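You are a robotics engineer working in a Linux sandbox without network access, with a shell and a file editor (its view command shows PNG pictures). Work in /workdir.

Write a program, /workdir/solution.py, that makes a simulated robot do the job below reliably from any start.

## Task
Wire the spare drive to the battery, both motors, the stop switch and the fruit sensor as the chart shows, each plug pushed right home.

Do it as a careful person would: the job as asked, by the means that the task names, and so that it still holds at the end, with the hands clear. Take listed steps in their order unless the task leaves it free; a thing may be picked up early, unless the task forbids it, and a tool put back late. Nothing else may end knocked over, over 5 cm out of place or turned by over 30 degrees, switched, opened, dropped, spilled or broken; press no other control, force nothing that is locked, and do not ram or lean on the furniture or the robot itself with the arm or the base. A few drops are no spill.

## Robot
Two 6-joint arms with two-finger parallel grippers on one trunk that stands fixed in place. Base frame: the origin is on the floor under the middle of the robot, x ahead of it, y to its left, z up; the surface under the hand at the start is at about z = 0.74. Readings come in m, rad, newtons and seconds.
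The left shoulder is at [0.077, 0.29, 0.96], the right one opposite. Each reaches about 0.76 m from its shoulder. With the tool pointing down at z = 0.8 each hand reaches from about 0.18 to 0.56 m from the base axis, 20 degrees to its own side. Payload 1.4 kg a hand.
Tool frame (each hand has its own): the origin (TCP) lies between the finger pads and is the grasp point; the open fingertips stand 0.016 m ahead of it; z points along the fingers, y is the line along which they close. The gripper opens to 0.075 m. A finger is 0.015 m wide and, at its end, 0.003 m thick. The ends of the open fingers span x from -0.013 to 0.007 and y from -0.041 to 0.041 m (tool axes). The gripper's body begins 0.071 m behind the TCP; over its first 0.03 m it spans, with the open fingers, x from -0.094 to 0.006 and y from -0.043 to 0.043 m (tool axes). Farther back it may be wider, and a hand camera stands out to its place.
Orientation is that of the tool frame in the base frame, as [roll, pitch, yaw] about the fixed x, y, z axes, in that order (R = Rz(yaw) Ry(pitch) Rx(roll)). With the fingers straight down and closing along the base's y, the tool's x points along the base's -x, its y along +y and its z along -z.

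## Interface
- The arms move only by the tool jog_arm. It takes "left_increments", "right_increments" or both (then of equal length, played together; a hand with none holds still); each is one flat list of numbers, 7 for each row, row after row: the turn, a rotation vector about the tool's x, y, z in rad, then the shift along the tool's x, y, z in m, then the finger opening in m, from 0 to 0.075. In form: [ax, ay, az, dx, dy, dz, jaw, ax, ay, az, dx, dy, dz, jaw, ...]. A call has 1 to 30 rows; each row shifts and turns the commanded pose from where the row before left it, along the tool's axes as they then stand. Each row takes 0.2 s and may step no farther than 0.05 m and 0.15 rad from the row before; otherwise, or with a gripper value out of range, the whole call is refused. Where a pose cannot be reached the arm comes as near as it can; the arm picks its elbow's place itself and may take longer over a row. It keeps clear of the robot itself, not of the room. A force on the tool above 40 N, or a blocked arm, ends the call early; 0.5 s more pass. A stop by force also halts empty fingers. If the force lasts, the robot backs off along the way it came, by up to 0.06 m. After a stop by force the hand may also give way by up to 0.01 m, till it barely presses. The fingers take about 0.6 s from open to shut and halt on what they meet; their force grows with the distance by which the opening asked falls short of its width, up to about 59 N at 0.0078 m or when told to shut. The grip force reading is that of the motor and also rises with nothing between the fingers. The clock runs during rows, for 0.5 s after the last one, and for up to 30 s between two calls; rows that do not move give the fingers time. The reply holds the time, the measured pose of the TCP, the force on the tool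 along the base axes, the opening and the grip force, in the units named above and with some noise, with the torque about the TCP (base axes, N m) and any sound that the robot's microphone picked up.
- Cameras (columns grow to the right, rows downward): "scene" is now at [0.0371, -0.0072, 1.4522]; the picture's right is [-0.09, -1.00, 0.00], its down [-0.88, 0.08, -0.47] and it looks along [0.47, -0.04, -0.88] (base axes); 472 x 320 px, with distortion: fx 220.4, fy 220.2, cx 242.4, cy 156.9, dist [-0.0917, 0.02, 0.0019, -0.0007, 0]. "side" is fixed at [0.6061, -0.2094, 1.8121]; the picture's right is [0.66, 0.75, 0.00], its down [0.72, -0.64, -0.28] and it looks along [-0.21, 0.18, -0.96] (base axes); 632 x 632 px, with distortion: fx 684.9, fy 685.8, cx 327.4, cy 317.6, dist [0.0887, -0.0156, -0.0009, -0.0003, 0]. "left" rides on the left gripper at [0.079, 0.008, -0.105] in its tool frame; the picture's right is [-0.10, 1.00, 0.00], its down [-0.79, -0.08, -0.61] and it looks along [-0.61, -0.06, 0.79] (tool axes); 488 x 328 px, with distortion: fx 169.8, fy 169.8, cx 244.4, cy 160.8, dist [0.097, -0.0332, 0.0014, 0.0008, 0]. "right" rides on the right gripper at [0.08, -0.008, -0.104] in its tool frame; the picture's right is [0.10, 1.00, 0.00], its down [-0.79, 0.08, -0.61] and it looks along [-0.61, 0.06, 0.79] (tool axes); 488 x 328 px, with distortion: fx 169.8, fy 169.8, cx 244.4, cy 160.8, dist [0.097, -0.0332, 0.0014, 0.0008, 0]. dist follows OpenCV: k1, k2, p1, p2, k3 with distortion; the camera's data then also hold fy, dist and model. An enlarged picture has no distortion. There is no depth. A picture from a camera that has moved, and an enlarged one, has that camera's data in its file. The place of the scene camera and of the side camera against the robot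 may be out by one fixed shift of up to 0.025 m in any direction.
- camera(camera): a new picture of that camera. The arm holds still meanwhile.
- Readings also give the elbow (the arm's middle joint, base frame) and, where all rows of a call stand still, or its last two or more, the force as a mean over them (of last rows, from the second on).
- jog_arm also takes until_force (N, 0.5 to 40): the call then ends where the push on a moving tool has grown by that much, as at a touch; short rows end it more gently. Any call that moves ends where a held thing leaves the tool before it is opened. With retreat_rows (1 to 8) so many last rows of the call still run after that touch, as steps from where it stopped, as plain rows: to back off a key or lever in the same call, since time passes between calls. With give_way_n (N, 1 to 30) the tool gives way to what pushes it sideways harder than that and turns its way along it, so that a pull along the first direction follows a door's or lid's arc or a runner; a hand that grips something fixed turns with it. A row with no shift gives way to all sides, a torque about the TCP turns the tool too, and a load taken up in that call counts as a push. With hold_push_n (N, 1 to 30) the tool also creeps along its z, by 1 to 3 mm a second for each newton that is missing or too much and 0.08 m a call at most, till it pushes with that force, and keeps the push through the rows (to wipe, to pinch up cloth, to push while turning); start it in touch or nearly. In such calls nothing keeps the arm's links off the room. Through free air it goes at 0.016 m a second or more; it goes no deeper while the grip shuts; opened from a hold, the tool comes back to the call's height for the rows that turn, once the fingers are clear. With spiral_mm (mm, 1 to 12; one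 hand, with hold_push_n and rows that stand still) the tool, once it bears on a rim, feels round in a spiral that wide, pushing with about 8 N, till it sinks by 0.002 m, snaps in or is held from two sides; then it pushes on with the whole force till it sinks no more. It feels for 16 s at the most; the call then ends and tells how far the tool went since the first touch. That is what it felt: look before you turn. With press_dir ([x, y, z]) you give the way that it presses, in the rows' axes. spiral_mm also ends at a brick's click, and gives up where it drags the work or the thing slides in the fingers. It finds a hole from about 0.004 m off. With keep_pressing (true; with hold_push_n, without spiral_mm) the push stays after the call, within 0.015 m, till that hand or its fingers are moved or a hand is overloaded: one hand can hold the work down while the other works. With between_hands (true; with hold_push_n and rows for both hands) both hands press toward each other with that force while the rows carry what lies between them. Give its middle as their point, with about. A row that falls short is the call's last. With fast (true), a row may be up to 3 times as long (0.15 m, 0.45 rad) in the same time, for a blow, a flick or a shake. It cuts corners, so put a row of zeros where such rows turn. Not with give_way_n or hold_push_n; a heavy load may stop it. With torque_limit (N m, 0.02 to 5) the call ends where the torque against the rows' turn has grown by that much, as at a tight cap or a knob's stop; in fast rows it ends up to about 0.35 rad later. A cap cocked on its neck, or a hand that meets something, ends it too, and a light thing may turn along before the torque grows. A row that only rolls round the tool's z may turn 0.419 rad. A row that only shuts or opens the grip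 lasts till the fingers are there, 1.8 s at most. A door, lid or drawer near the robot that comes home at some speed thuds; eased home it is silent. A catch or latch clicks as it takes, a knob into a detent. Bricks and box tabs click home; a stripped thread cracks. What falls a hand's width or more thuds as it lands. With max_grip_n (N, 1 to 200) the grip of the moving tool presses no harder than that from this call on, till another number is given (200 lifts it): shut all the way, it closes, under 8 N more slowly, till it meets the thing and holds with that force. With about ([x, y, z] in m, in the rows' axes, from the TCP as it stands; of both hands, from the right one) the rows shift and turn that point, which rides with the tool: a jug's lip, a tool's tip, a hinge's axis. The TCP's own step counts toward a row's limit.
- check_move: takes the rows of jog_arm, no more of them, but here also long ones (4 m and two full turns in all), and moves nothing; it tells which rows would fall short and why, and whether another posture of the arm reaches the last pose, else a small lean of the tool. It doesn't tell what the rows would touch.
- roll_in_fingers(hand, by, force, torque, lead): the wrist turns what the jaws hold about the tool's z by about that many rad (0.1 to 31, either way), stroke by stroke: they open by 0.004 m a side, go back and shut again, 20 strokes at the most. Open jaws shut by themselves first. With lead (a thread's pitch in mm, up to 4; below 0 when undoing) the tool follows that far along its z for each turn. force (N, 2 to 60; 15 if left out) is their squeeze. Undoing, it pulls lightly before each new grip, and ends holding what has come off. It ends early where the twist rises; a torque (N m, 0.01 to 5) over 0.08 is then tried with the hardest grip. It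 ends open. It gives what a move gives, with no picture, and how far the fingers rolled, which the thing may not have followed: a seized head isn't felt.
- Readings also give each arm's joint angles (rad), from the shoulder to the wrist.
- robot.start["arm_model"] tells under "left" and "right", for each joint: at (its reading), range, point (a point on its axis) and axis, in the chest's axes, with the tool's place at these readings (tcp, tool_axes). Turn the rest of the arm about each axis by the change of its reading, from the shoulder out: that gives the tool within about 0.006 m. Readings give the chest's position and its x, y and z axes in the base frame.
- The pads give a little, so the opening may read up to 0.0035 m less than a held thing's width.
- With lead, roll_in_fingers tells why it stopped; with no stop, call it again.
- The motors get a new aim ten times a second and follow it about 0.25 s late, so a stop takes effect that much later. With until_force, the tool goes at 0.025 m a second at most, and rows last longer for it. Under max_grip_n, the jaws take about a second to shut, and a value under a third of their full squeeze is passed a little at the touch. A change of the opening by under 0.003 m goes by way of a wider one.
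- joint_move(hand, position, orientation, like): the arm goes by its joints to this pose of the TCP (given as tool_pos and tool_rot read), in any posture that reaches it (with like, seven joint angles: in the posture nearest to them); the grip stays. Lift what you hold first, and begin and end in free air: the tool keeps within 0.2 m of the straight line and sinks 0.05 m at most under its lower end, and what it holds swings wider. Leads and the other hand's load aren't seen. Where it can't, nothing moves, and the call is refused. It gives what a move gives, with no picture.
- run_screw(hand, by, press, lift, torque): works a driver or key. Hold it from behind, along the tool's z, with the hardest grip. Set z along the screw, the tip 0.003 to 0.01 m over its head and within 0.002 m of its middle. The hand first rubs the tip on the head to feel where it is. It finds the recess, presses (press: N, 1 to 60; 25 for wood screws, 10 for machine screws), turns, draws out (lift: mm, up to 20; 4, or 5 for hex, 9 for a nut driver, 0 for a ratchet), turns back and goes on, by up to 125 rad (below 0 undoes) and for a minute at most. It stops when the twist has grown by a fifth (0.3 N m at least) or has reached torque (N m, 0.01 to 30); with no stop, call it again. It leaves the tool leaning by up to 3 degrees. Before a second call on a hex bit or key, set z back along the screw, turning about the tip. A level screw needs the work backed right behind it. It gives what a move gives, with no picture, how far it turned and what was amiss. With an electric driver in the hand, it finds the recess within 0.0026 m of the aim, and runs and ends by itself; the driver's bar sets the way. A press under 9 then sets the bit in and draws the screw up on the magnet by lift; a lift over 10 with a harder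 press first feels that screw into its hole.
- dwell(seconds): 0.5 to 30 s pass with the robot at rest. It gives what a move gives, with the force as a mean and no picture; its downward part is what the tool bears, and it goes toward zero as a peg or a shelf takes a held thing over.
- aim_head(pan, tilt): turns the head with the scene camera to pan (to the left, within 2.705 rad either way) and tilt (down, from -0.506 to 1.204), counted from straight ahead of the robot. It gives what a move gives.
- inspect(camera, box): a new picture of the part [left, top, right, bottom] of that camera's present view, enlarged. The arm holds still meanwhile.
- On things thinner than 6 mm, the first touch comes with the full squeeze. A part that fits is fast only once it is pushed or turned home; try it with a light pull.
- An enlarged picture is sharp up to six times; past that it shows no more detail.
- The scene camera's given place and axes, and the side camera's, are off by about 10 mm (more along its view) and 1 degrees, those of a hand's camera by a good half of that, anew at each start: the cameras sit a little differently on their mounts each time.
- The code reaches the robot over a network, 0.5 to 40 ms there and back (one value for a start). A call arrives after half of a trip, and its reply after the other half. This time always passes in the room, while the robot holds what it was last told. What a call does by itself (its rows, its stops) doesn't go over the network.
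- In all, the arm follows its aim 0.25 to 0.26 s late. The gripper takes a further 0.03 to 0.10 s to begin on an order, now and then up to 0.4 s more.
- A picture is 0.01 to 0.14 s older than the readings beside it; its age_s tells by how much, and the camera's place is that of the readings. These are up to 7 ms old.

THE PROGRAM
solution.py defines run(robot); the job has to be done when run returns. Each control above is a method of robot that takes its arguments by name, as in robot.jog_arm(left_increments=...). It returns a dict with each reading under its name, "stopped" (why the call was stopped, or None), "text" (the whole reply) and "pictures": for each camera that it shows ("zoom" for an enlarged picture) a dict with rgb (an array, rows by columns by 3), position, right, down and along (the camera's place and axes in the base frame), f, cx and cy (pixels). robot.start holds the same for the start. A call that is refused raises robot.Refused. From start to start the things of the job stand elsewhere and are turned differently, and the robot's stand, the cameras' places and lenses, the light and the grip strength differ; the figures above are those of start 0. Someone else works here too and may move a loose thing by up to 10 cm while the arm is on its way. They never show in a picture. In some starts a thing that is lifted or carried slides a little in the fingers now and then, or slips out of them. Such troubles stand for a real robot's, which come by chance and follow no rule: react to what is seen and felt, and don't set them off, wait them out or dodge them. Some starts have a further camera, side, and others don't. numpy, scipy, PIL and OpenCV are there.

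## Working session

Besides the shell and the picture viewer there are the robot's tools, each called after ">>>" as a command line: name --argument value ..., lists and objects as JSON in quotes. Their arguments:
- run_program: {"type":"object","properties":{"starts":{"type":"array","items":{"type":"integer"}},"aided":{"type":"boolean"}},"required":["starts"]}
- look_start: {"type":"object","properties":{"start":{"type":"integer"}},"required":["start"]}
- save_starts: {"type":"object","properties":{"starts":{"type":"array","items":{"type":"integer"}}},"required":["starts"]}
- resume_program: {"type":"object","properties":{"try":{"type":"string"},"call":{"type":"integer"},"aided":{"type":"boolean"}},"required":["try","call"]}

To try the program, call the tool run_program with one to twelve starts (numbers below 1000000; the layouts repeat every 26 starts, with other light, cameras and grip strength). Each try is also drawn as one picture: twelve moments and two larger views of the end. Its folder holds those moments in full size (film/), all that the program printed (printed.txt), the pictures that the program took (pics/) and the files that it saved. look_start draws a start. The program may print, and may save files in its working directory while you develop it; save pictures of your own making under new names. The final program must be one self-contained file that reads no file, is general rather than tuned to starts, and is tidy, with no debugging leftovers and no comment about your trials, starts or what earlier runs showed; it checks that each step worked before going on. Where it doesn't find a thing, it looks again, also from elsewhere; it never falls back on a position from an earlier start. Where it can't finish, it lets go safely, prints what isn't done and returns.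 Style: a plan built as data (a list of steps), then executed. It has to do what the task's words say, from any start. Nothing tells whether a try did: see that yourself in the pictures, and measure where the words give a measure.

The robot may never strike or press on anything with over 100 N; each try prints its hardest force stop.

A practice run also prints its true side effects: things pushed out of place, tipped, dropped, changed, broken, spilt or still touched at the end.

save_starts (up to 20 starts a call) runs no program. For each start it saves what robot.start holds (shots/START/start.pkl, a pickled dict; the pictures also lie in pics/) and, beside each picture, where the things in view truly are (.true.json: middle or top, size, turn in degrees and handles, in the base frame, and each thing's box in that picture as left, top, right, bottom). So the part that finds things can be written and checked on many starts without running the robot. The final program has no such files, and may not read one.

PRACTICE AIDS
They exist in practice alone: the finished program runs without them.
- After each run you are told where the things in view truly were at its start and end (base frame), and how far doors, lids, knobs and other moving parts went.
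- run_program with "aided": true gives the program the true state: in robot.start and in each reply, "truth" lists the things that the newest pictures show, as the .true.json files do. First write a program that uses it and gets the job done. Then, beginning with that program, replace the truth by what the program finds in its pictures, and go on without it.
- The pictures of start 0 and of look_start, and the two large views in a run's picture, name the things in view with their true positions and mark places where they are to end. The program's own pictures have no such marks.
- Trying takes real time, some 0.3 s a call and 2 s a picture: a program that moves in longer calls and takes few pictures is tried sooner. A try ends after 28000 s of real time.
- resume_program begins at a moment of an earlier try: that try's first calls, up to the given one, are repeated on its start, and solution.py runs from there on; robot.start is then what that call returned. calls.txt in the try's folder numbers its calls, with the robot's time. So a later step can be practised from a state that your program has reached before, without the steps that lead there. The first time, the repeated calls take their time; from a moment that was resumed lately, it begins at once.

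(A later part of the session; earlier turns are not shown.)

```bash
cd /workdir && cat src/a_head.py src/b_view.py src/c_row.py src/c_splug.py
```

```text
"""Wires the packer drive to the battery, both motors, the stop switch and the fruit sensor.

Places are given in the bench frame: its origin is on the table under the drive's middle port,
x points into the fronts of the units, y to the left along their row and z up. A pose is a 4 x 4
matrix. A plug's frame has its origin in the middle of its body and x along its pin.
"""
from collections import namedtuple
from contextlib import suppress
from itertools import product, takewhile

import cv2
import numpy as np
from scipy.optimize import least_squares
from scipy.sparse import coo_matrix
from scipy.sparse.csgraph import dijkstra
from scipy.spatial.distance import cdist
from scipy.spatial.transform import Rotation
from scipy.special import softmax

# ---------------------------------------------------------------- the job and its parts

# The wiring chart: lead, port of the drive, unit.
CHART = [
    ("red", "POWER port", "battery"),
    ("blue", "X port", "X motor"),
    ("yellow", "Y port", "Y motor"),
    ("white", "STOP port", "stop switch"),
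    ("green", "SENSOR port", "fruit sensor"),
]
LEAD_COLOURS = [colour for colour, _, _ in CHART]
COLOUR_AT = {name: colour for colour, *names in CHART for name in names}

# The units, screwed down in one row. `top` is the box of what stands on a unit: x, half width, z.
Unit = namedtuple("Unit", "y width height depth rgb top")
BATTERY = Unit(0.320, 0.110, 0.078, 0.070, (75, 75, 82), (0.000, 0.055, 0.094))
X_MOTOR = Unit(0.198, 0.070, 0.074, 0.069, (150, 143, 130), (0.005, 0.029, 0.122))
DRIVE = Unit(0.000, 0.2595, 0.079, 0.072, (42, 40, 46), (0.030, 0.125, 0.092))
Y_MOTOR = X_MOTOR._replace(y=-0.198)
STOP = Unit(-0.295, 0.062, 0.074, 0.060, (200, 155, 20), (0.008, 0.022, 0.102))
SENSOR = Unit(-0.385, 0.056, 0.074, 0.050, (35, 75, 140), (0.015, 0.010, 0.114))
UNITS = [BATTERY, X_MOTOR, DRIVE, Y_MOTOR, STOP, SENSOR]
UNIT_ROUNDING = 0.0035
TABLE_RGB = (190, 172, 140)
TABLE_Z = 0.74
TABLE_FRONT, TABLE_HALF_WIDTH = -0.255, 0.588
CABLE_LENGTH = 0.42
LEAD_LENGTH = 0.47  # from the middle of one plug to that of the other

Socket = namedtuple("Socket", "unit place")
SOCKETS = {name: Socket(unit, np.array([0.0, unit.y + y, 0.040])) for name, unit, y in [
    ("battery", BATTERY, 0), ("X motor", X_MOTOR, 0), ("POWER port", DRIVE, 0.10),
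    ("X port", DRIVE, 0.05), ("Y port", DRIVE, 0), ("STOP port", DRIVE, -0.05),
    ("SENSOR port", DRIVE, -0.10), ("Y motor", Y_MOTOR, 0), ("stop switch", STOP, 0),
    ("fruit sensor", SENSOR, 0)]}
HOLE_RADIUS, RIM_RADIUS = 0.0033, 0.0039


class Setback(Exception):
    """A step went wrong, so that the table has to be looked at anew."""


# ---------------------------------------------------------------- geometry

inv = np.linalg.inv
norm = np.linalg.norm


def pose(rotation=np.eye(3), place=(0, 0, 0)):
    result = np.eye(4)
    result[:3, :3], result[:3, 3] = rotation, place
    return result


def turn(x=0.0, y=0.0, z=0.0):
    return pose(Rotation.from_rotvec([x, y, z]).as_matrix())


def shift(x=0.0, y=0.0, z=0.0):
    return pose(place=(x, y, z))


def nudge(six):
    """The pose for a rotation vector followed by a shift."""
    return pose(Rotation.from_rotvec(six[:3]).as_matrix(), six[3:6])


def gap(first, second):
    """What leads from one pose to another, in the axes of the first: the inverse of nudge."""
    step = inv(first) @ second
    return np.r_[Rotation.from_matrix(step[:3, :3]).as_rotvec(), step[:3, 3]]


def apply(frame, points):
    return np.asarray(points) @ frame[:3, :3].T + frame[:3, 3]


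def corners(middle, half_size):
    return middle + np.array(list(product((-1, 1), repeat=3))) * half_size


def unit_length(vectors):
    return vectors / norm(vectors, axis=-1, keepdims=True)


def spread(radians, metres):
    return np.r_[np.broadcast_to(radians, 3), np.broadcast_to(metres, 3)]


def fit_pose(start, misfit, prior, doubt, outlier):
    """The pose near `start` with the least misfit; `prior` is trusted within `doubt`."""
    def residuals(six):
        trial = start @ nudge(six)
        errors = misfit(trial)
        softened = outlier * np.sign(errors) * np.sqrt(np.log1p((errors / outlier) ** 2))
        return np.r_[softened, gap(prior, trial) / doubt]

    found = least_squares(residuals, np.zeros(6), x_scale=spread(1.0, 0.1), max_nfev=25)
    return start @ nudge(found.x)



def minimise(costs_of, count):
    """The six numbers, each of about size 1, with the least cost, by ever narrower trials."""
    random = np.random.default_rng(0)
    trials = random.standard_normal((4 * count, 6))
    for _ in range(8):
        best = trials[np.argsort(costs_of(trials))[:35]]
        middle = best[:10].mean(axis=0)
        trials = random.multivariate_normal(middle, 1.3 * np.cov(best.T), count)
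    return middle

# ---------------------------------------------------------------- pictures

def sample(image, pixels):
    """The image at an array of pixel places with two or more leading axes."""
    grid = pixels.astype(np.float32).reshape(len(pixels), -1, 2)
    values = cv2.remap(image, grid, None, cv2.INTER_LINEAR, borderMode=cv2.BORDER_REPLICATE)
    return values.reshape(pixels.shape[:-1] + image.shape[2:])


def peak_offset(before, at, after):
    """Where between its neighbours a sampled peak truly lies."""
    return np.clip(0.5 * (before - after) / np.minimum(before - 2 * at + after, -1e-9), -1, 1)


class Sightings(namedtuple("Sightings", "points normals offsets weights")):
    """Points of a thing, each seen `offset` along `normal` in a picture of focal length 1."""

    def misfit(self, to_camera):
        points = apply(to_camera, self.points)
        along = (points[:, :2] / points[:, 2:] * self.normals).sum(axis=1)
        return (along - self.offsets) * self.weights


class View:
    """An enlarged picture, which is free of distortion. `blind` marks what the gripper hides."""

    def __init__(self, picture):
        self.rgb = picture["rgb"].astype(np.float32)
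        self.f = picture["f"]
        self.centre = np.array([picture["cx"], picture["cy"]])
        axes = np.column_stack([picture["right"], picture["down"], picture["along"]])
        self.told_pose = pose(Rotation.from_matrix(axes).as_matrix(), picture["position"])
        self.blind = np.zeros(self.rgb.shape[:2], np.uint8)

    def pixels(self, points):
        """Projects points given in the camera's frame."""
        return points[..., :2] / np.maximum(points[..., 2:], 1e-3) * self.f + self.centre

    def rays(self, pixels):
        flat = (np.asarray(pixels, float) - self.centre) / self.f
        return np.concatenate([flat, np.ones_like(flat[..., :1])], axis=-1)

    def shows(self, pixels, margin=2):
        size = np.array(self.rgb.shape[1::-1]) - 1
        within = ((pixels > margin) & (pixels < size - margin)).all(axis=-1)
        column, row = np.moveaxis(np.clip(pixels, 0, size).astype(int), -1, 0)
        return within & (self.blind[row, column] == 0)

    def mask_out(self, points, margin):
        """Marks the outline of these camera-frame points as hidden; `margin` is an angle."""
        points = np.column_stack([points[:, :2], np.maximum(points[:, 2], 0.01)])
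        outline = cv2.convexHull(np.clip(self.pixels(points), -8000, 8000).astype(np.int32))
        cv2.fillConvexPoly(self.blind, outline, 1)
        cv2.polylines(self.blind, [outline], True, 1, int(2 * margin * self.f) + 1)

    def edges(self, pixels, normals, reach):
        """How far along each normal the strongest edge near each pixel lies, and its strength."""
        steps = np.arange(-reach - 1, reach + 1.01, 0.5)
        across = steps[None, :, None, None] * normals[:, None, None]
        along = np.arange(-2, 3)[None, None, :, None] * (normals[:, ::-1] * [1, -1])[:, None, None]
        profile = sample(self.rgb, pixels[:, None, None] + across + along).mean(axis=2)
        profile /= profile.mean(axis=(1, 2), keepdims=True) + 30
        slope, steps = norm(profile[:, 2:] - profile[:, :-2], axis=-1), steps[1:-1]
        best = np.argmax(slope * np.exp(-0.5 * (steps / reach) ** 2), axis=1)
        best = np.clip(best, 1, len(steps) - 2)
        around = [slope[np.arange(len(best)), best + k] for k in (-1, 0, 1)]
        return steps[best] + 0.5 * peak_offset(*around), around[1]


    def sight_edges(self, to_camera, points, tangents, reach):
        """Measures a thing's edges near where they are expected; `reach` is an angle."""
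        reach = max(2.0, reach * self.f)
        pixels = self.pixels(apply(to_camera, points))
        along = self.pixels(apply(to_camera, points + 1e-4 * tangents)) - pixels
        keep = self.shows(pixels, reach + 4)
        if not keep.any():
            return Sightings(np.zeros((0, 3)), np.zeros((0, 2)), np.zeros(0), np.zeros(0))
        normals = unit_length(along[keep])[:, ::-1] * [1, -1]
        distances, strengths = self.edges(pixels[keep], normals, reach)
        offsets = (self.rays(pixels[keep])[:, :2] * normals).sum(axis=1) + distances / self.f
        return Sightings(points[keep], normals, offsets, (strengths > 0.05) * self.f / 0.8)


class Camera:
    def __init__(self, robot, name):
        self.robot, self.name = robot, name
        picture = robot.start["pictures"][name]
        self.size = np.array(picture["rgb"].shape[1::-1])
        self.lens = np.array([[picture["f"], 0, picture["cx"]],
                              [0, picture.get("fy", picture["f"]), picture["cy"]], [0, 0, 1]])
        self.distortion = np.array(picture.get("dist", np.zeros(5)), float)

    def look(self, points=None):
        """A picture enlarged on these points of the camera's frame, or of the whole view."""
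        low, high = np.zeros(2), self.size
        if points is not None:
            flat = np.clip(points[:, :2] / np.maximum(points[:, 2:], 1e-3), -1.5, 1.5)
            pixels = cv2.projectPoints(np.c_[flat, np.ones(len(flat))], np.zeros(3), np.zeros(3),
                                       self.lens, self.distortion)[0][:, 0]
            size = self.size * np.clip((np.ptp(pixels, axis=0) / self.size).max(), 1 / 6, 1)
            middle = (pixels.min(axis=0) + pixels.max(axis=0)) / 2
            low = np.clip(middle - size / 2, 0, self.size - size)
            high = np.minimum(low + size, self.size)
        reply = self.robot.inspect(camera=self.name, box=[float(v) for v in (*low, *high)])
        return View(reply["pictures"]["zoom"])

# ---------------------------------------------------------------- finding the row of units

def unit_boxes():
    """Low and high corners of the units, followed by those of what stands on them."""
    low = [(0, u.y - u.width / 2, 0) for u in UNITS]
    high = [(u.depth, u.y + u.width / 2, u.height) for u in UNITS]
    low += [(u.top[0], u.y - u.top[1], u.height) for u in UNITS]
    high += [(u.depth, u.y + u.top[1], u.top[2]) for u in UNITS]
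    return np.array(low), np.array(high)


def colour_spots():
    """Points on the units' fronts and on the table round them, with their usual log colour."""
    spots = []
    for unit in UNITS:
        across = unit.y + np.linspace(-1, 1, int(unit.width / 0.009)) * (unit.width / 2 - 0.004)
        spots += [((0, y, z), unit.rgb) for y in across for z in (0.005, 0.016, 0.03, 0.05, 0.069)]
        spots += [((x, y, 0), TABLE_RGB) for y in across for x in (-0.006, -0.02)]
        spots += [((x, unit.y + side * (unit.width / 2 + 0.012), 0), TABLE_RGB)
                  for side in (-1, 1) for x in (-0.006, 0, 0.006)]
    places, colours = zip(*spots)
    return np.array(places), np.log(np.array(colours) + 20.0)


def rounded_edges():
    """Points on the axes of the units' upright and lower edges, their two faces, and the unit."""
    edges = []
    for index, unit in enumerate(UNITS):
        low, size = BOX_LOW[index], BOX_HIGH[index] - BOX_LOW[index]
        for axis, sides in product(range(3), product((0, 1), repeat=2)):
            others = [k for k in range(3) if k != axis]
            if axis != 2 and sides[1] == 1:
                continue
            faces = np.eye(3)[others] * (2 * np.array(sides)[:, None] - 1)
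            for along in np.arange(0.006, size[axis] - 0.005, 0.005):
                place = low - UNIT_ROUNDING * faces.sum(axis=0)
                place[others] += size[others] * sides
                place[axis] += along
                edges.append((place, *faces, index))
    return [np.array(column) for column in zip(*edges)]


BOX_LOW, BOX_HIGH = unit_boxes()
SPOT_PLACES, SPOT_COLOURS = colour_spots()
EDGE_PLACES, EDGE_FACE_A, EDGE_FACE_B, EDGE_UNIT = rounded_edges()


def match_colours(view, camera, doubt):
    """Rough camera pose: the one within `doubt` (bench axes) at which the row's colours fit."""
    image = cv2.GaussianBlur(np.log(view.rgb + 20), (0, 0), 1.5)
    eye = camera[:3, 3]

    def costs_of(trials):
        turns = Rotation.from_rotvec(trials[:, :3] * doubt[:3]).as_matrix() @ camera[:3, :3]
        pixels = view.pixels((SPOT_PLACES - eye - (trials[:, 3:] * doubt[3:])[:, None]) @ turns)
        seen = view.shows(pixels)
        count = seen.sum(axis=1)
        errors = (sample(image, pixels) - SPOT_COLOURS) * seen[..., None]
        errors -= errors.sum(axis=1, keepdims=True) / np.maximum(count, 1)[:, None, None]
        costs = (np.minimum(norm(errors, axis=-1), 0.8) * seen).sum(axis=1)
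        return (costs + 0.8 * 20) / (count + 20) + 0.002 * (trials ** 2).sum(axis=1)

    six = minimise(costs_of, 1000) * doubt
    return pose(turn(*six[:3])[:3, :3] @ camera[:3, :3], eye + six[3:])


def find_socket(view, camera, name, reach):
    """The ray (camera frame) to a socket's rim, sought within `reach` of its place, or None."""
    unit, place = SOCKETS[name]
    cell = 0.0002
    half, small = int((0.0055 + reach) / cell), int(0.0055 / cell)
    steps = np.arange(-half, half + 1) * cell
    front = place + np.stack(np.broadcast_arrays(0, steps[None], steps[:, None]), axis=-1)
    pixels = view.pixels(apply(inv(camera), front))
    if not view.shows(pixels[half, half], margin=0.004 * view.f / norm(place - camera[:3, 3])):
        return None
    radius = np.hypot(*np.meshgrid(*[np.arange(-small, small + 1) * cell] * 2))
    pattern = np.select([radius < HOLE_RADIUS, radius < RIM_RADIUS], [45, 150], np.mean(unit.rgb))
    blur = 0.7 / norm(pixels[[half, half + 1], [half + 1, half]] - pixels[half, half], axis=1)
    pattern = cv2.GaussianBlur(pattern.astype(np.float32), (0, 0), blur[0], sigmaY=blur[1])
    scores = cv2.matchTemplate(sample(view.rgb.mean(axis=2), pixels), pattern, cv2.TM_CCOEFF_NORMED)
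    _, score, _, (column, row) = cv2.minMaxLoc(scores)
    if score < 0.6 or not 0 < min(column, row) <= max(column, row) < len(scores) - 1:
        return None
    y = column + peak_offset(*scores[row, column - 1:column + 2]) + small - half
    z = row + peak_offset(*scores[row - 1:row + 2, column]) + small - half
    found = apply(inv(camera), place + [0, y * cell, z * cell])
    return found / found[2]


def sight_sockets(view, camera, names, reach):
    rays = {name: find_socket(view, camera, name, reach) for name in names}
    rays = {name: ray for name, ray in rays.items() if ray is not None}
    points = np.array([SOCKETS[name].place for name in rays for _ in "uv"]).reshape(-1, 3)
    offsets = np.array([ray[:2] for ray in rays.values()]).ravel()
    weights = np.full(len(offsets), view.f / 0.25)
    return Sightings(points, np.tile(np.eye(2), (len(rays), 1)), offsets, weights), set(rays)


def sight_outlines(view, camera, reach):
    """Measures those edges of the units that stand out against the table or the background."""
    eye = camera[:3, 3]
    sight = EDGE_PLACES - eye
    tangents = np.cross(EDGE_FACE_A, EDGE_FACE_B)
    outward = unit_length(np.cross(tangents, sight))
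    outward *= np.sign((outward * (EDGE_FACE_A + EDGE_FACE_B)).sum(axis=1))[:, None]
    points = EDGE_PLACES + UNIT_ROUNDING * outward
    on_outline = (sight * EDGE_FACE_A).sum(axis=1) * (sight * EDGE_FACE_B).sum(axis=1) < 0
    ends = [(corner[:, None] - eye) / (points - eye) for corner in (BOX_LOW - 1e-3, BOX_HIGH + 1e-3)]
    crossed = np.minimum(*ends).max(axis=-1) < np.maximum(*ends).min(axis=-1)
    crossed[EDGE_UNIT, np.arange(len(points))] = False
    keep = on_outline & ~crossed.any(axis=0)
    return view.sight_edges(inv(camera), points[keep], tangents[keep], reach / norm(eye[[0, 2]]))


def locate_camera(views, camera, prior, doubt, names, reaches):
    """Camera pose from the sockets `names` and the units' edges, and the sockets that fit it."""
    for socket_reach, edge_reach in reaches:
        parts = [sight_sockets(view, camera, names, socket_reach)[0] for view in views]
        if edge_reach:
            parts += [sight_outlines(view, camera, edge_reach) for view in views]
        seen = Sightings(*map(np.concatenate, zip(*parts)))
        camera = fit_pose(camera, lambda trial: seen.misfit(inv(trial)), prior, doubt,
                          outlier=socket_reach / 0.001)
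    return camera, set().union(*[sight_sockets(view, camera, names, 0.001)[1] for view in views])


WIDE_SEARCH = [(0.010, 0), (0.006, 0.004), (0.003, 0.0025), (0.002, 0.0015)]
NEAR_SEARCH = [(0.005, 0), (0.003, 0.002), (0.002, 0.0015)]


# ---------------------------------------------------------------- finding plugs

PLUG_HALF = np.array([0.015, 0.008, 0.008])
PLUG_ROUNDING = 0.0028
PIN_TIP = 0.025
BOOT_RINGS = [(-0.015, 0.005), (-0.025, 0.003)]  # the black cone behind the body: x, radius

# How things look, matt and with a sheen, where the table looks like TABLE_RGB.
PALETTE = {
    "red": [(200, 35, 30), (218, 79, 70)],
    "blue": [(30, 85, 195), (74, 118, 209)],
    "yellow": [(240, 190, 15), (255, 220, 72)],
    "white": [(256, 255, 252)],
    "green": [(25, 145, 65), (75, 171, 97)],
    "black": [(60, 58, 58)],
    "table": [TABLE_RGB],
}


class Colours:
    """Tells the colours of the palette apart in one camera, whose tint is read off the table."""

    def __init__(self, view, camera):
        spots = np.stack(np.meshgrid(np.arange(-0.22, -0.03, 0.004), np.arange(-0.4, 0.4, 0.004),
                                     [0.0]), axis=-1)[:, :, 0]
        pixels = view.pixels(apply(inv(camera), spots))
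        self.tint = np.median(sample(view.rgb, pixels)[view.shows(pixels)], axis=0) / TABLE_RGB
        cube = self.features(np.array(list(product(range(2, 256, 4), repeat=3)), np.float32))
        distances = []
        for name, looks in PALETTE.items():
            shades = np.geomspace(0.4 if name == "white" else 0.3, 1.25, 9)[:, None, None]
            looks = self.features(np.minimum(shades * looks * self.tint, 255).reshape(-1, 3))
            distances.append(cdist(cube, looks, "sqeuclidean").min(axis=1))
        self.shares = dict(zip(PALETTE, softmax(-np.array(distances, np.float32) / 0.01, axis=0)))

    @staticmethod
    def features(rgb):
        return np.log(rgb + 25) @ [[0.25, 0.71, 0.41], [0.25, -0.71, 0.41], [0.25, 0, -0.82]]

    def maps(self, rgb):
        """For each name in the palette, how surely each pixel has that colour."""
        cells = (cv2.GaussianBlur(rgb, (0, 0), 0.8) / 4).astype(int) @ [64 * 64, 64, 1]
        return {name: shares[cells] for name, shares in self.shares.items()}

    def outshines_table(self, rgb):
        """Tells a white cable from the grey fringes of the others."""
        return rgb.mean(axis=2) > min(1.1 * np.mean(self.tint * TABLE_RGB), 240)


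def other_leads(maps, colour):
    return sum(maps[name] for name in LEAD_COLOURS if name != colour)


def outline(points, eye, rounding):
    """Points along the outline of the rounded hull of `points`, their tangents and normals."""
    sight = unit_length(points.mean(axis=0) - eye)
    plane = np.linalg.svd(sight[None])[2][1:]
    flat = (points - eye) @ plane.T / ((points - eye) @ sight)[:, None]
    hull = points[cv2.convexHull(flat.astype(np.float32), returnPoints=False).ravel()]
    sides = np.roll(hull, -1, axis=0) - hull
    outward = unit_length(np.cross(sides, hull - eye))
    outward *= np.sign((outward * (hull - points.mean(axis=0))).sum(axis=1))[:, None]
    places, normals = [], []
    for first, side, normal, before in zip(hull, sides, outward, np.roll(outward, 1, axis=0)):
        count = int(norm(np.cross(side, sight)) / 0.001) + 1
        places += [first + side * (step + 0.5) / count for step in range(count)]
        normals += [normal] * count
        if rounding:
            places.append(first)
            normals.append(unit_length(normal + before))
    places = places + rounding * np.array(normals)
    return places, unit_length(np.cross(normals, places - eye)), np.array(normals)


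def plug_outlines(eye):
    """What `eye` sees of the outlines of a plug's body and of its boot."""
    angles = np.linspace(0, 2 * np.pi, 20, endpoint=False)
    rings = np.array([(x, r * np.cos(a), r * np.sin(a)) for x, r in BOOT_RINGS for a in angles])
    body = outline(corners(np.zeros(3), PLUG_HALF - PLUG_ROUNDING), eye, PLUG_ROUNDING)
    boot = outline(rings, eye, 0)
    along = np.arange(-0.04, -0.0149, 0.001)
    radii = np.interp(along, *np.transpose(BOOT_RINGS[::-1])) + 0.0005
    off_axis = np.cross(unit_length(body[0] - eye)[:, None], np.outer(along, [1, 0, 0]) - eye)
    clear = (norm(off_axis, axis=-1) > radii).all(axis=1)
    rays = boot[0] - eye
    at_back = eye + rays * (-PLUG_HALF[0] - eye[0]) / rays[:, :1]
    hidden = (eye[0] > -PLUG_HALF[0]) & (abs(at_back[:, 1:]) < PLUG_HALF[1:]).all(axis=1)
    in_sight = ~hidden & (boot[0][:, 0] > -0.023)
    return [part[clear] for part in body], [part[in_sight] for part in boot]


def search_plug(view, maps, colour, to_camera, doubt):
    """The pose within `doubt` at which a plug's shape covers its colour best, and how well.

    Other leads may lie over the plug, so their colours count half in the search.
    """
    (body, _, outward), (boot, _, off_boot) = plug_outlines(inv(to_camera)[:3, 3])

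    def rate(trials, hidden):
        terms = [(body - 0.001 * outward, maps[colour] + hidden, 0.5),
                 (body * [0.7, 0.4, 0.4], maps[colour] + hidden, 0.2),
                 (body + 0.001 * outward, maps[colour], -0.5),
                 (boot - 0.001 * off_boot, maps["black"] + hidden, 0.3),
                 (boot + 0.001 * off_boot, maps["black"], -0.2)]
        turns = to_camera[:3, :3] @ Rotation.from_rotvec(trials[:, :3] * doubt[:3]).as_matrix()
        places = apply(to_camera, trials[:, 3:] * doubt[3:])[:, None]
        return sum(weight * sample(image, view.pixels(points @ turns.transpose(0, 2, 1) + places))
                   .mean(axis=1) for points, image, weight in terms if len(points))

    hidden = other_leads(maps, colour) / 2
    best = minimise(lambda trials: 0.004 * (trials ** 2).sum(axis=1) - rate(trials, hidden), 400)
    return to_camera @ nudge(best * doubt), rate(best[None], 0)[0]


def fit_plug(view, to_camera, prior, doubt):
    """The plug's pose in the camera's frame from its edges, and the share of them that fit."""
    for reach in (0.0015, 0.001, 0.0006):
        points, tangents, _ = map(np.concatenate, zip(*plug_outlines(inv(to_camera)[:3, 3])))
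        seen = view.sight_edges(to_camera, points, tangents, reach / norm(to_camera[:3, 3]))
        seen = seen._replace(weights=seen.weights / 2)
        to_camera = fit_pose(to_camera, seen.misfit, prior, doubt, outlier=reach / 0.0006)
    return to_camera, np.sum((abs(seen.misfit(to_camera)) < 1) & (seen.weights > 0)) / len(points)


def find_plug(view, colours, colour, guess, doubt):
    """The pose of a plug of this colour within `doubt` of `guess` (camera frame), or None.

    A glaring top face looks like a tilt, so a search with the pitch held is made as well.
    """
    maps = colours.maps(view.rgb)
    finds = [search_plug(view, maps, colour, guess, doubt * [1, pitch, 1, 1, 1, 1])
             for pitch in (1, 0.15)]
    fits = [fit_plug(view, found, guess, doubt) for found, score in finds if score > 0.4]
    found, share = max(fits, key=lambda fit: fit[1], default=(None, 0))
    return found if share > 0.45 else None
```

```bash
cd /workdir && cat src/d_arm.py src/e_hand.py
```

```text
# ---------------------------------------------------------------- moving an arm

JOINTS = [0, 1, 3, 4, 5, 6]
FRICTION = np.array([5, 19, 14, 15, 12, 10]) * 1e-3  # by how much each motor trails its command
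SLACK = np.array([2.6, 0.5, 0, 0, 1.5, 0]) * 1e-3  # by how much each link trails its motor
SAG = np.array([0, 29, 21, 42, 0, 0]) * 1e-3  # by how much it gives for each m of the hand's lever
STIFFNESS = np.array([80, 80, 80, 10, 10, 10])  # N m for each rad that a motor is held back
ROW_TURN, ROW_SHIFT = 0.12, 0.04
JAW_OPEN = 0.075


def hand_pose(place, heading, lean):
    """The tool with its fingers down, then swung forward by `lean` and turned to `heading`."""
    return shift(*place) @ turn(z=heading) @ turn(y=np.pi - lean)


def stages(first, last, radians, metres, least=1):
    """Evenly spaced poses that lead from one pose to another in steps no longer than given."""
    six = gap(first, last)
    count = max(least, int(max(norm(six[:3]) / radians, norm(six[3:]) / metres)) + 1)
    return [first @ nudge(six * (step + 1) / count) for step in range(count)]


class Chain:
    """The kinematics of one arm, in the base frame."""

    def __init__(self, start, side):
        model = start["arm_model"][side]
        chest = pose(np.transpose(start["chest axes"]), start["chest position"])
        self.rest = np.array(model["at"])[JOINTS]
        self.low, self.high = (np.array(model["range"])[JOINTS] + [0.03, -0.03]).T
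        self.pivots = apply(chest, model["point"])[JOINTS]
        self.axes = unit_length(np.array(model["axis"])[JOINTS] @ chest[:3, :3].T)
        self.skews = np.array([np.cross(np.eye(3), axis) for axis in self.axes])
        axes = Rotation.from_matrix(np.transpose(model["tool_axes"])).as_matrix()
        self.rest_tool = chest @ pose(axes, model["tcp"])

    def links(self, angles):
        """The tool's pose, and a point on each joint's axis with its direction."""
        change = (angles - self.rest)[:, None, None]
        turns = np.eye(3) + np.sin(change) * self.skews
        turns += (1 - np.cos(change)) * self.skews @ self.skews
        frame, pivots, axes = np.eye(4), [], []
        for rotation, pivot, axis in zip(turns, self.pivots, self.axes):
            pivots.append(frame[:3, :3] @ pivot + frame[:3, 3])
            axes.append(frame[:3, :3] @ axis)
            frame = frame @ pose(rotation, pivot - rotation @ pivot)
        return frame @ self.rest_tool, np.array(pivots), np.array(axes)

    def tool(self, angles):
        return self.links(angles)[0]

    def sag(self, angles):
        tool, pivots, axes = self.links(angles)
        return -SAG * np.cross(axes, apply(tool, [0, 0, -0.09]) - pivots)[:, 2]

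    def solve(self, goal, angles, free=np.ones(6), turn_weight=0.3):
        """The angles that come nearest to `goal` by the `free` joints, and by how far they miss."""
        for _ in range(40):
            tool, pivots, axes = self.links(angles)
            twist = Rotation.from_matrix(goal[:3, :3] @ tool[:3, :3].T).as_rotvec()
            error = np.r_[goal[:3, 3] - tool[:3, 3], turn_weight * twist]
            rates = np.vstack([np.cross(axes, tool[:3, 3] - pivots).T, turn_weight * axes.T]) * free
            step = np.linalg.solve(rates.T @ rates + 1e-4 * np.eye(6), rates.T @ error)
            step = np.clip(angles + step / max(1, 2 * abs(step).max()), self.low, self.high) - angles
            angles = angles + step
            if abs(step).max() < 1e-4:
                break
        return angles, norm(error)


class Arm:
    """Moves one arm by its readings. `lead` is how far each motor's command is ahead of it."""

    def __init__(self, robot, side):
        self.robot, self.side = robot, side
        self.chain = Chain(robot.start, side)
        self.lead = np.zeros(6)
        self.jaw = JAW_OPEN
        self.take_in(robot.start)

    @property
    def angles(self):
        return self.motors - SLACK * np.clip(1.5 * self.lead / FRICTION, -1, 1)

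    def read(self, name):
        return np.array(self.reply[f"{self.side}_{name}"])

    def take_in(self, reply):
        self.reply = reply
        rotation = Rotation.from_euler("xyz", self.read("tool_rot")).as_matrix()
        self.told_tool = pose(rotation, self.read("tool_pos"))
        self.motors = self.chain.solve(self.told_tool, self.read("joint angles")[JOINTS])[0]

    def play(self, commands, rest, pace=1, **options):
        """Leads the command through lists of joint angles, then rests for some rows."""
        commands = [self.motors + self.lead] + commands
        aims = [self.chain.tool(commands[0])]
        for command in commands[1:]:
            aims += stages(aims[-1], self.chain.tool(command), ROW_TURN, ROW_SHIFT, pace)
        rows = [gap(*pair) for pair in zip(aims, aims[1:])] + [np.zeros(6)] * rest
        for first in range(0, len(rows), 30):
            flat = [float(value) for row in rows[first:first + 30] for value in (*row, self.jaw)]
            try:
                self.take_in(self.robot.jog_arm(**{f"{self.side}_increments": flat}, **options))
            except self.robot.Refused as refusal:
                raise Setback(str(refusal)) from refusal
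            if self.reply["stopped"] or "out of reach" in self.reply["text"]:
                self.lead = np.zeros(6)
                raise Setback(self.reply["stopped"] or f"the {self.side} arm falls short")
        self.lead = commands[-1] - self.motors

    def follow(self, path, rest=2):
        """Goes through free air by these joint angles, each command ahead by the friction."""
        commands, ahead, start = [], self.motors + self.lead - self.angles, self.motors
        for before, angles in zip([self.angles] + path, path):
            way = np.sign(angles - before) * (abs(angles - before) > 0.001)
            ahead = np.where(way, way * (FRICTION + SLACK), ahead)
            commands.append(np.clip(angles + ahead, self.chain.low, self.chain.high))
        self.play(commands, rest)
        if abs(self.lead).max() > 0.2:
            self.lead = np.zeros(6)
            raise Setback(f"the {self.side} arm is held back")
        slid = way * (self.motors - start) > 0.003
        self.lead += 0.6 * slid * (way * FRICTION - self.lead)
        self.lead = np.clip(self.lead, -1.5 * FRICTION, 1.5 * FRICTION)

    def grip(self, opening):
        self.jaw = opening
        self.play([], rest=3)

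    def twists(self, point, force, moment=np.zeros(3)):
        """How far the commands lead the motors while the arm exerts this force at this point."""
        tool, pivots, axes = self.chain.links(self.motors)
        return (np.cross(axes, apply(tool, point) - pivots) @ force + axes @ moment) / STIFFNESS

    def press(self, angles, point, force, **options):
        """Draws toward these angles and adds a force, given like its point in the tool's frame.

        The joints are soft, so each is wound up by just its share of the load: that pushes
        without bending the wrist.
        """
        ahead = (FRICTION + SLACK) * np.clip((angles - self.angles) / 0.003, -1, 1)
        load = self.twists(point, self.told_tool[:3, :3] @ force)
        self.play([angles + ahead + load], **{"rest": 2, "pace": 3, **options})

    def relax(self):
        """Takes the load off the joints, going by the force that their motors feel."""
        for _ in range(4):
            wound = -self.twists(np.zeros(3), self.read("ft_force"), self.read("moment"))
            if (abs(wound) < FRICTION + 0.035).all():
                break
            self.lead = 0.9 * wound
            self.play([self.motors], rest=1, pace=2)
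        self.lead = np.zeros(6)

# ---------------------------------------------------------------- a hand that sees where it is

FINGERTIP = np.array([0.007, 0.0015, 0.016])  # its corner next to the camera; y is from the pad
FINGER_OUTLINE = np.array([(0.007, 0, 0.016), (-0.005, 0, 0.016), (0.007, 0.003, 0.016),
                           (0.008, 0.008, -0.01), (0.008, 0, -0.07), (-0.07, 0, -0.06),
                           (0.008, 0.032, -0.065), (-0.07, 0.032, -0.065)])
GRIPPER_BODY = corners(np.array([-0.041, 0, -0.09]), [0.049, 0.07, 0.03])

USUAL_BENCH = shift(0.53, 0, TABLE_Z)  # where in the base frame the search for the row begins
# What is unknown of a hand: its joints' zeros, the camera's mount, the bench's yaw and place.
MODEL_DOUBT = np.r_[[0.04] * 6, spread(0.006, [0.005, 0.005, 0.008]), 0.015, 0.02, 0.02, 0.004]

# Where a hand looks at the row from: x, y out from the robot's middle, z, heading, lean.
LOOKOUTS = [(-0.07, 0.25, 0.125, 0, 40), (-0.07, 0.05, 0.125, 0, 40), (-0.05, -0.1, 0.1, 0, 40),
            (-0.12, 0.0, 0.1, -80, 40), (-0.1, 0.1, 0.12, -20, 15), (-0.15, 0.2, 0.1, -45, 40),
            (-0.08, 0.2, 0.14, 0, 10), (-0.12, 0.3, 0.1, 30, 40), (-0.13, 0.25, 0.11, 0, 40)]
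# In the base frame: where the left hand waits, and the way round the shoulder that leads there.
PARKING, GATE = np.array([0.15, 0.55, 1.0]), np.array([0.32, 0.42, 0.97])
ELBOW_RANGE = (0.8, 2.8)
CLEAR_OF_TRUNK = 0.19  # the least x of a hand's camera in the base frame
TRAVEL_HEIGHT = 0.15
HOIST_HEIGHT, HOIST_SPAN = 0.55, 0.55
CLEAR_OF_ROW = -0.085  # behind this x a hand may turn any way


def on_fingers(points, width):
    """Points of one finger, with y counted from its pad, on both fingers in the tool's frame."""
    return [(points + [0, width / 2, 0]) * [1, side, 1] for side in (1, -1)]


def find_fingertips(views, mount):
    """The rays to the open fingertips, from pictures of them against various backgrounds."""
    brightest = np.max([view.rgb.mean(axis=2) for view in views], axis=0)
    steps, rays = np.arange(-0.018, 0.018, 0.0001), []
    for tip in apply(inv(mount), on_fingers(FINGERTIP, JAW_OPEN)):
        across = mount[1, :3]
        inward = unit_length(np.cross(tip, across))
        points = tip + steps[:, None, None] * inward + steps[None, :, None] * across
        patch = sample(brightest, views[0].pixels(points))
        level = (np.percentile(patch, 2) + np.percentile(patch[:len(steps) // 2], 50)) / 2
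        count, labels = cv2.connectedComponents((patch < level).astype(np.uint8))
        finger = labels == np.argmax(np.bincount(labels[-1], minlength=count + 1)[1:]) + 1
        top = np.argmax(finger.sum(axis=1) > 10)
        widths = finger[top:top + 60].sum(axis=1)
        if top < 10 or len(widths) < 60 or not 40 < widths[-1] < 130:
            return None
        found = points[top, np.nonzero(finger[top:top + 10])[1]].mean(axis=0)
        rays.append(found[:2] / found[2])
    return np.array(rays)


class Hand(Arm):
    """An arm in the bench frame, with a model that is fitted to what its camera sees of the row.

    `drift` is what the model misses at the place where the hand last took its bearings.
    """

    def __init__(self, robot, side):
        super().__init__(robot, side)
        self.sign = 1 if side == "left" else -1
        self.camera = Camera(robot, side)
        self.colours = None
        self.told_mount = inv(self.told_tool) @ View(robot.start["pictures"][side]).told_pose
        self.rough_bench, self.drift = USUAL_BENCH, np.eye(4)
        self.errors = np.zeros(len(MODEL_DOUBT))
        self.offsets, self.mount, self.bench = self.model(self.errors)
        self.fixes = []
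        self.fingertips = None

    def model(self, errors):
        """The joints' offsets, the camera in the tool's frame and the bench in the base frame."""
        bench = self.rough_bench @ turn(z=errors[12]) @ shift(*errors[13:])
        return errors[:6], self.told_mount @ nudge(errors[6:12]), bench

    @property
    def tool(self):
        angles = self.angles + self.chain.sag(self.angles) + self.offsets
        return inv(self.bench @ self.drift) @ self.chain.tool(angles)

    def solve(self, goal, angles, **options):
        bend = self.chain.sag(angles) + self.offsets
        angles, miss = self.chain.solve(self.bench @ self.drift @ goal, angles + bend, **options)
        return angles - bend, miss

    def refine_model(self):
        def residuals(errors):
            offsets, mount, bench = self.model(errors)
            parts = [errors / MODEL_DOUBT]
            parts += [gap(bench @ camera, self.chain.tool(angles + offsets) @ mount)
                      / spread(0.004, 0.001) for angles, camera in self.fixes]
            if self.fingertips is not None:
                tips = apply(inv(mount), on_fingers(FINGERTIP, JAW_OPEN))
                parts.append((tips[:, :2] / tips[:, 2:] - self.fingertips).ravel() / 0.001)
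            return np.concatenate(parts)

        self.errors = least_squares(residuals, self.errors, x_scale=MODEL_DOUBT, loss="soft_l1",
                                    f_scale=2, max_nfev=15).x
        self.offsets, self.mount, self.bench = self.model(self.errors)

    def look(self, points=None):
        """A picture enlarged on these points of the bench, with the gripper masked."""
        view = self.camera.look(None if points is None else
                                apply(inv(self.tool @ self.mount), points))
        for part in on_fingers(FINGER_OUTLINE, self.read("grip_width")) + [GRIPPER_BODY]:
            view.mask_out(apply(inv(self.mount), part), 0.02)
        return view

    def look_at_row(self):
        return [self.look(), self.look(corners((0, self.tool[1, 3], 0.035), [0, 0.08, 0.04]))]

    def take_bearings(self, views, sockets, doubt, reaches=NEAR_SEARCH):
        """Corrects the hand's pose by these views of the row; gives the sockets that fit it."""
        guess = self.tool @ self.mount
        camera, seen = locate_camera(views, guess, guess, doubt, sockets, reaches)
        self.drift = self.drift @ guess @ inv(camera)
        return seen

    def sight_plug(self, colour, guess, doubt):
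        """The pose of the plug that lies within `doubt` of `guess`, or None."""
        camera = self.tool @ self.mount
        region = apply(inv(camera) @ guess, corners(0, [0.028, 0.012, 0.012] + 2 * doubt[3:]))
        view = self.camera.look(region)
        found = find_plug(view, self.colours, colour, inv(camera) @ guess, doubt)
        return None if found is None else camera @ found

    def add_fix(self):
        """Refines the model by where the row is seen from the present pose."""
        views, guess = self.look_at_row(), self.tool @ self.mount
        doubt = spread(0.04, [0.015, 0.02, 0.01]) / (1 + min(len(self.fixes), 2))
        for search in (False, True)[len(self.fixes) < 2:]:
            camera = match_colours(views[0], guess, doubt) if search else guess
            camera, seen = locate_camera(views, camera, guess, doubt, SOCKETS, WIDE_SEARCH)
            if len(seen) >= 3:
                self.fixes.append((self.angles + self.chain.sag(self.angles), camera))
                self.refine_model()
                return

    def calibrate(self, bench):
        """Looks at the row from several poses and fits the model to what it sees."""
        self.rough_bench = self.bench = bench
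        tips = apply(inv(self.told_mount), corners(FINGERTIP * [1, 0, 1], [0.02, 0.06, 0.005]))
        tip_views = []
        with suppress(Setback):
            self.move(self.waypoint(GATE))
        for count, (x, y, z, heading, lean) in enumerate(LOOKOUTS * 2, start=1):
            place = (x, self.sign * y - bench[1, 3], z)
            lookout = hand_pose(place, *np.radians([self.sign * heading, lean]))
            if self.reaches(lookout):
                with suppress(Setback):
                    self.move(lookout, rest=3)
                self.add_fix()
                tip_views.append(self.camera.look(tips))
            if count >= len(LOOKOUTS) and len(self.fixes) >= 5:
                self.fingertips = find_fingertips(tip_views, self.told_mount)
                if self.fingertips is not None:
                    self.refine_model()
                    self.colours = Colours(self.look(), self.tool @ self.mount)
                    return
        raise Setback(f"the {self.side} hand's camera cannot make out the units")

    def stretch(self, place):
        """How far from the shoulder a place is, seen from above."""
        return norm(apply(self.bench, place)[:2] - self.chain.pivots[0, :2])

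    def aloft(self, place):
        """The tool held level and outward, high over this place or as near as it gets in y."""
        shoulder = apply(inv(self.bench), self.chain.pivots[0])
        ahead = place[0] - shoulder[0]
        farthest = np.sqrt(HOIST_SPAN ** 2 - ahead ** 2)
        aside = np.clip(place[1] - shoulder[1], -farthest, farthest)
        return hand_pose((place[0], shoulder[1] + aside, HOIST_HEIGHT), np.arctan2(aside, ahead),
                         np.pi / 2)

    def reaches(self, goal):
        """Whether the tool can take this pose, off the trunk and with travel in every joint."""
        if (self.bench @ goal @ self.mount)[0, 3] < CLEAR_OF_TRUNK:
            return False
        angles, miss = self.solve(goal, self.chain.rest)
        spare = np.minimum(angles - self.chain.low, self.chain.high - angles)
        return miss < 0.0005 and spare.min() > 0.03 and ELBOW_RANGE[0] < angles[2] < ELBOW_RANGE[1]

    def move(self, *goals, rest=2):
        """Takes the tool along straight lines through these poses, turning it as best it can."""
        path = [self.angles]
        for first, last in zip((self.tool, *goals), goals):
            for stage in stages(first, last, 0.09, 0.03):
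                path.append(self.solve(stage, path[-1], turn_weight=0.06)[0])
        self.follow(path[1:-1] + [self.solve(goals[-1], path[-1])[0]], rest)

    def settle(self, goal, within):
        """Homes in on a pose. The last steps use only the wrist, as the rest moves in jerks."""
        self.move(goal)
        for free in [np.ones(6)] * 2 + [np.array([0, 0, 0, 1, 1, 0])] * 2:
            error = gap(self.tool, goal)
            if norm(error[3:]) < within and norm(error[:3]) < 0.03:
                break
            weight = 0.3 if free.all() else 0.02
            self.follow([self.solve(goal, self.angles, free=free, turn_weight=weight)[0]])

    def waypoint(self, place):
        """The tool's pose at a place of the base frame that is given for the left hand."""
        return inv(self.bench) @ hand_pose(place * [1, self.sign, 1], self.sign * 0.35, 0)

    def come_to(self, goal):
        """Goes from the parking place over the table and down to this pose."""
        self.move(self.waypoint(GATE), shift(z=max(0, TRAVEL_HEIGHT - goal[2, 3])) @ goal, goal)

    def park(self):
        """Rises clear of the table and goes to the side, out of the head camera's view."""
        self.drift = np.eye(4)
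        self.jaw = JAW_OPEN
        for _ in range(4):
            x, y, z = self.tool[:3, 3]
            above = pose(self.tool[:3, :3], (min(x, CLEAR_OF_ROW), y, max(z, TRAVEL_HEIGHT)))
            with suppress(Setback):
                return self.move(above, self.waypoint(GATE), self.waypoint(PARKING))
        raise Setback(f"the {self.side} hand cannot get clear of the table")
```

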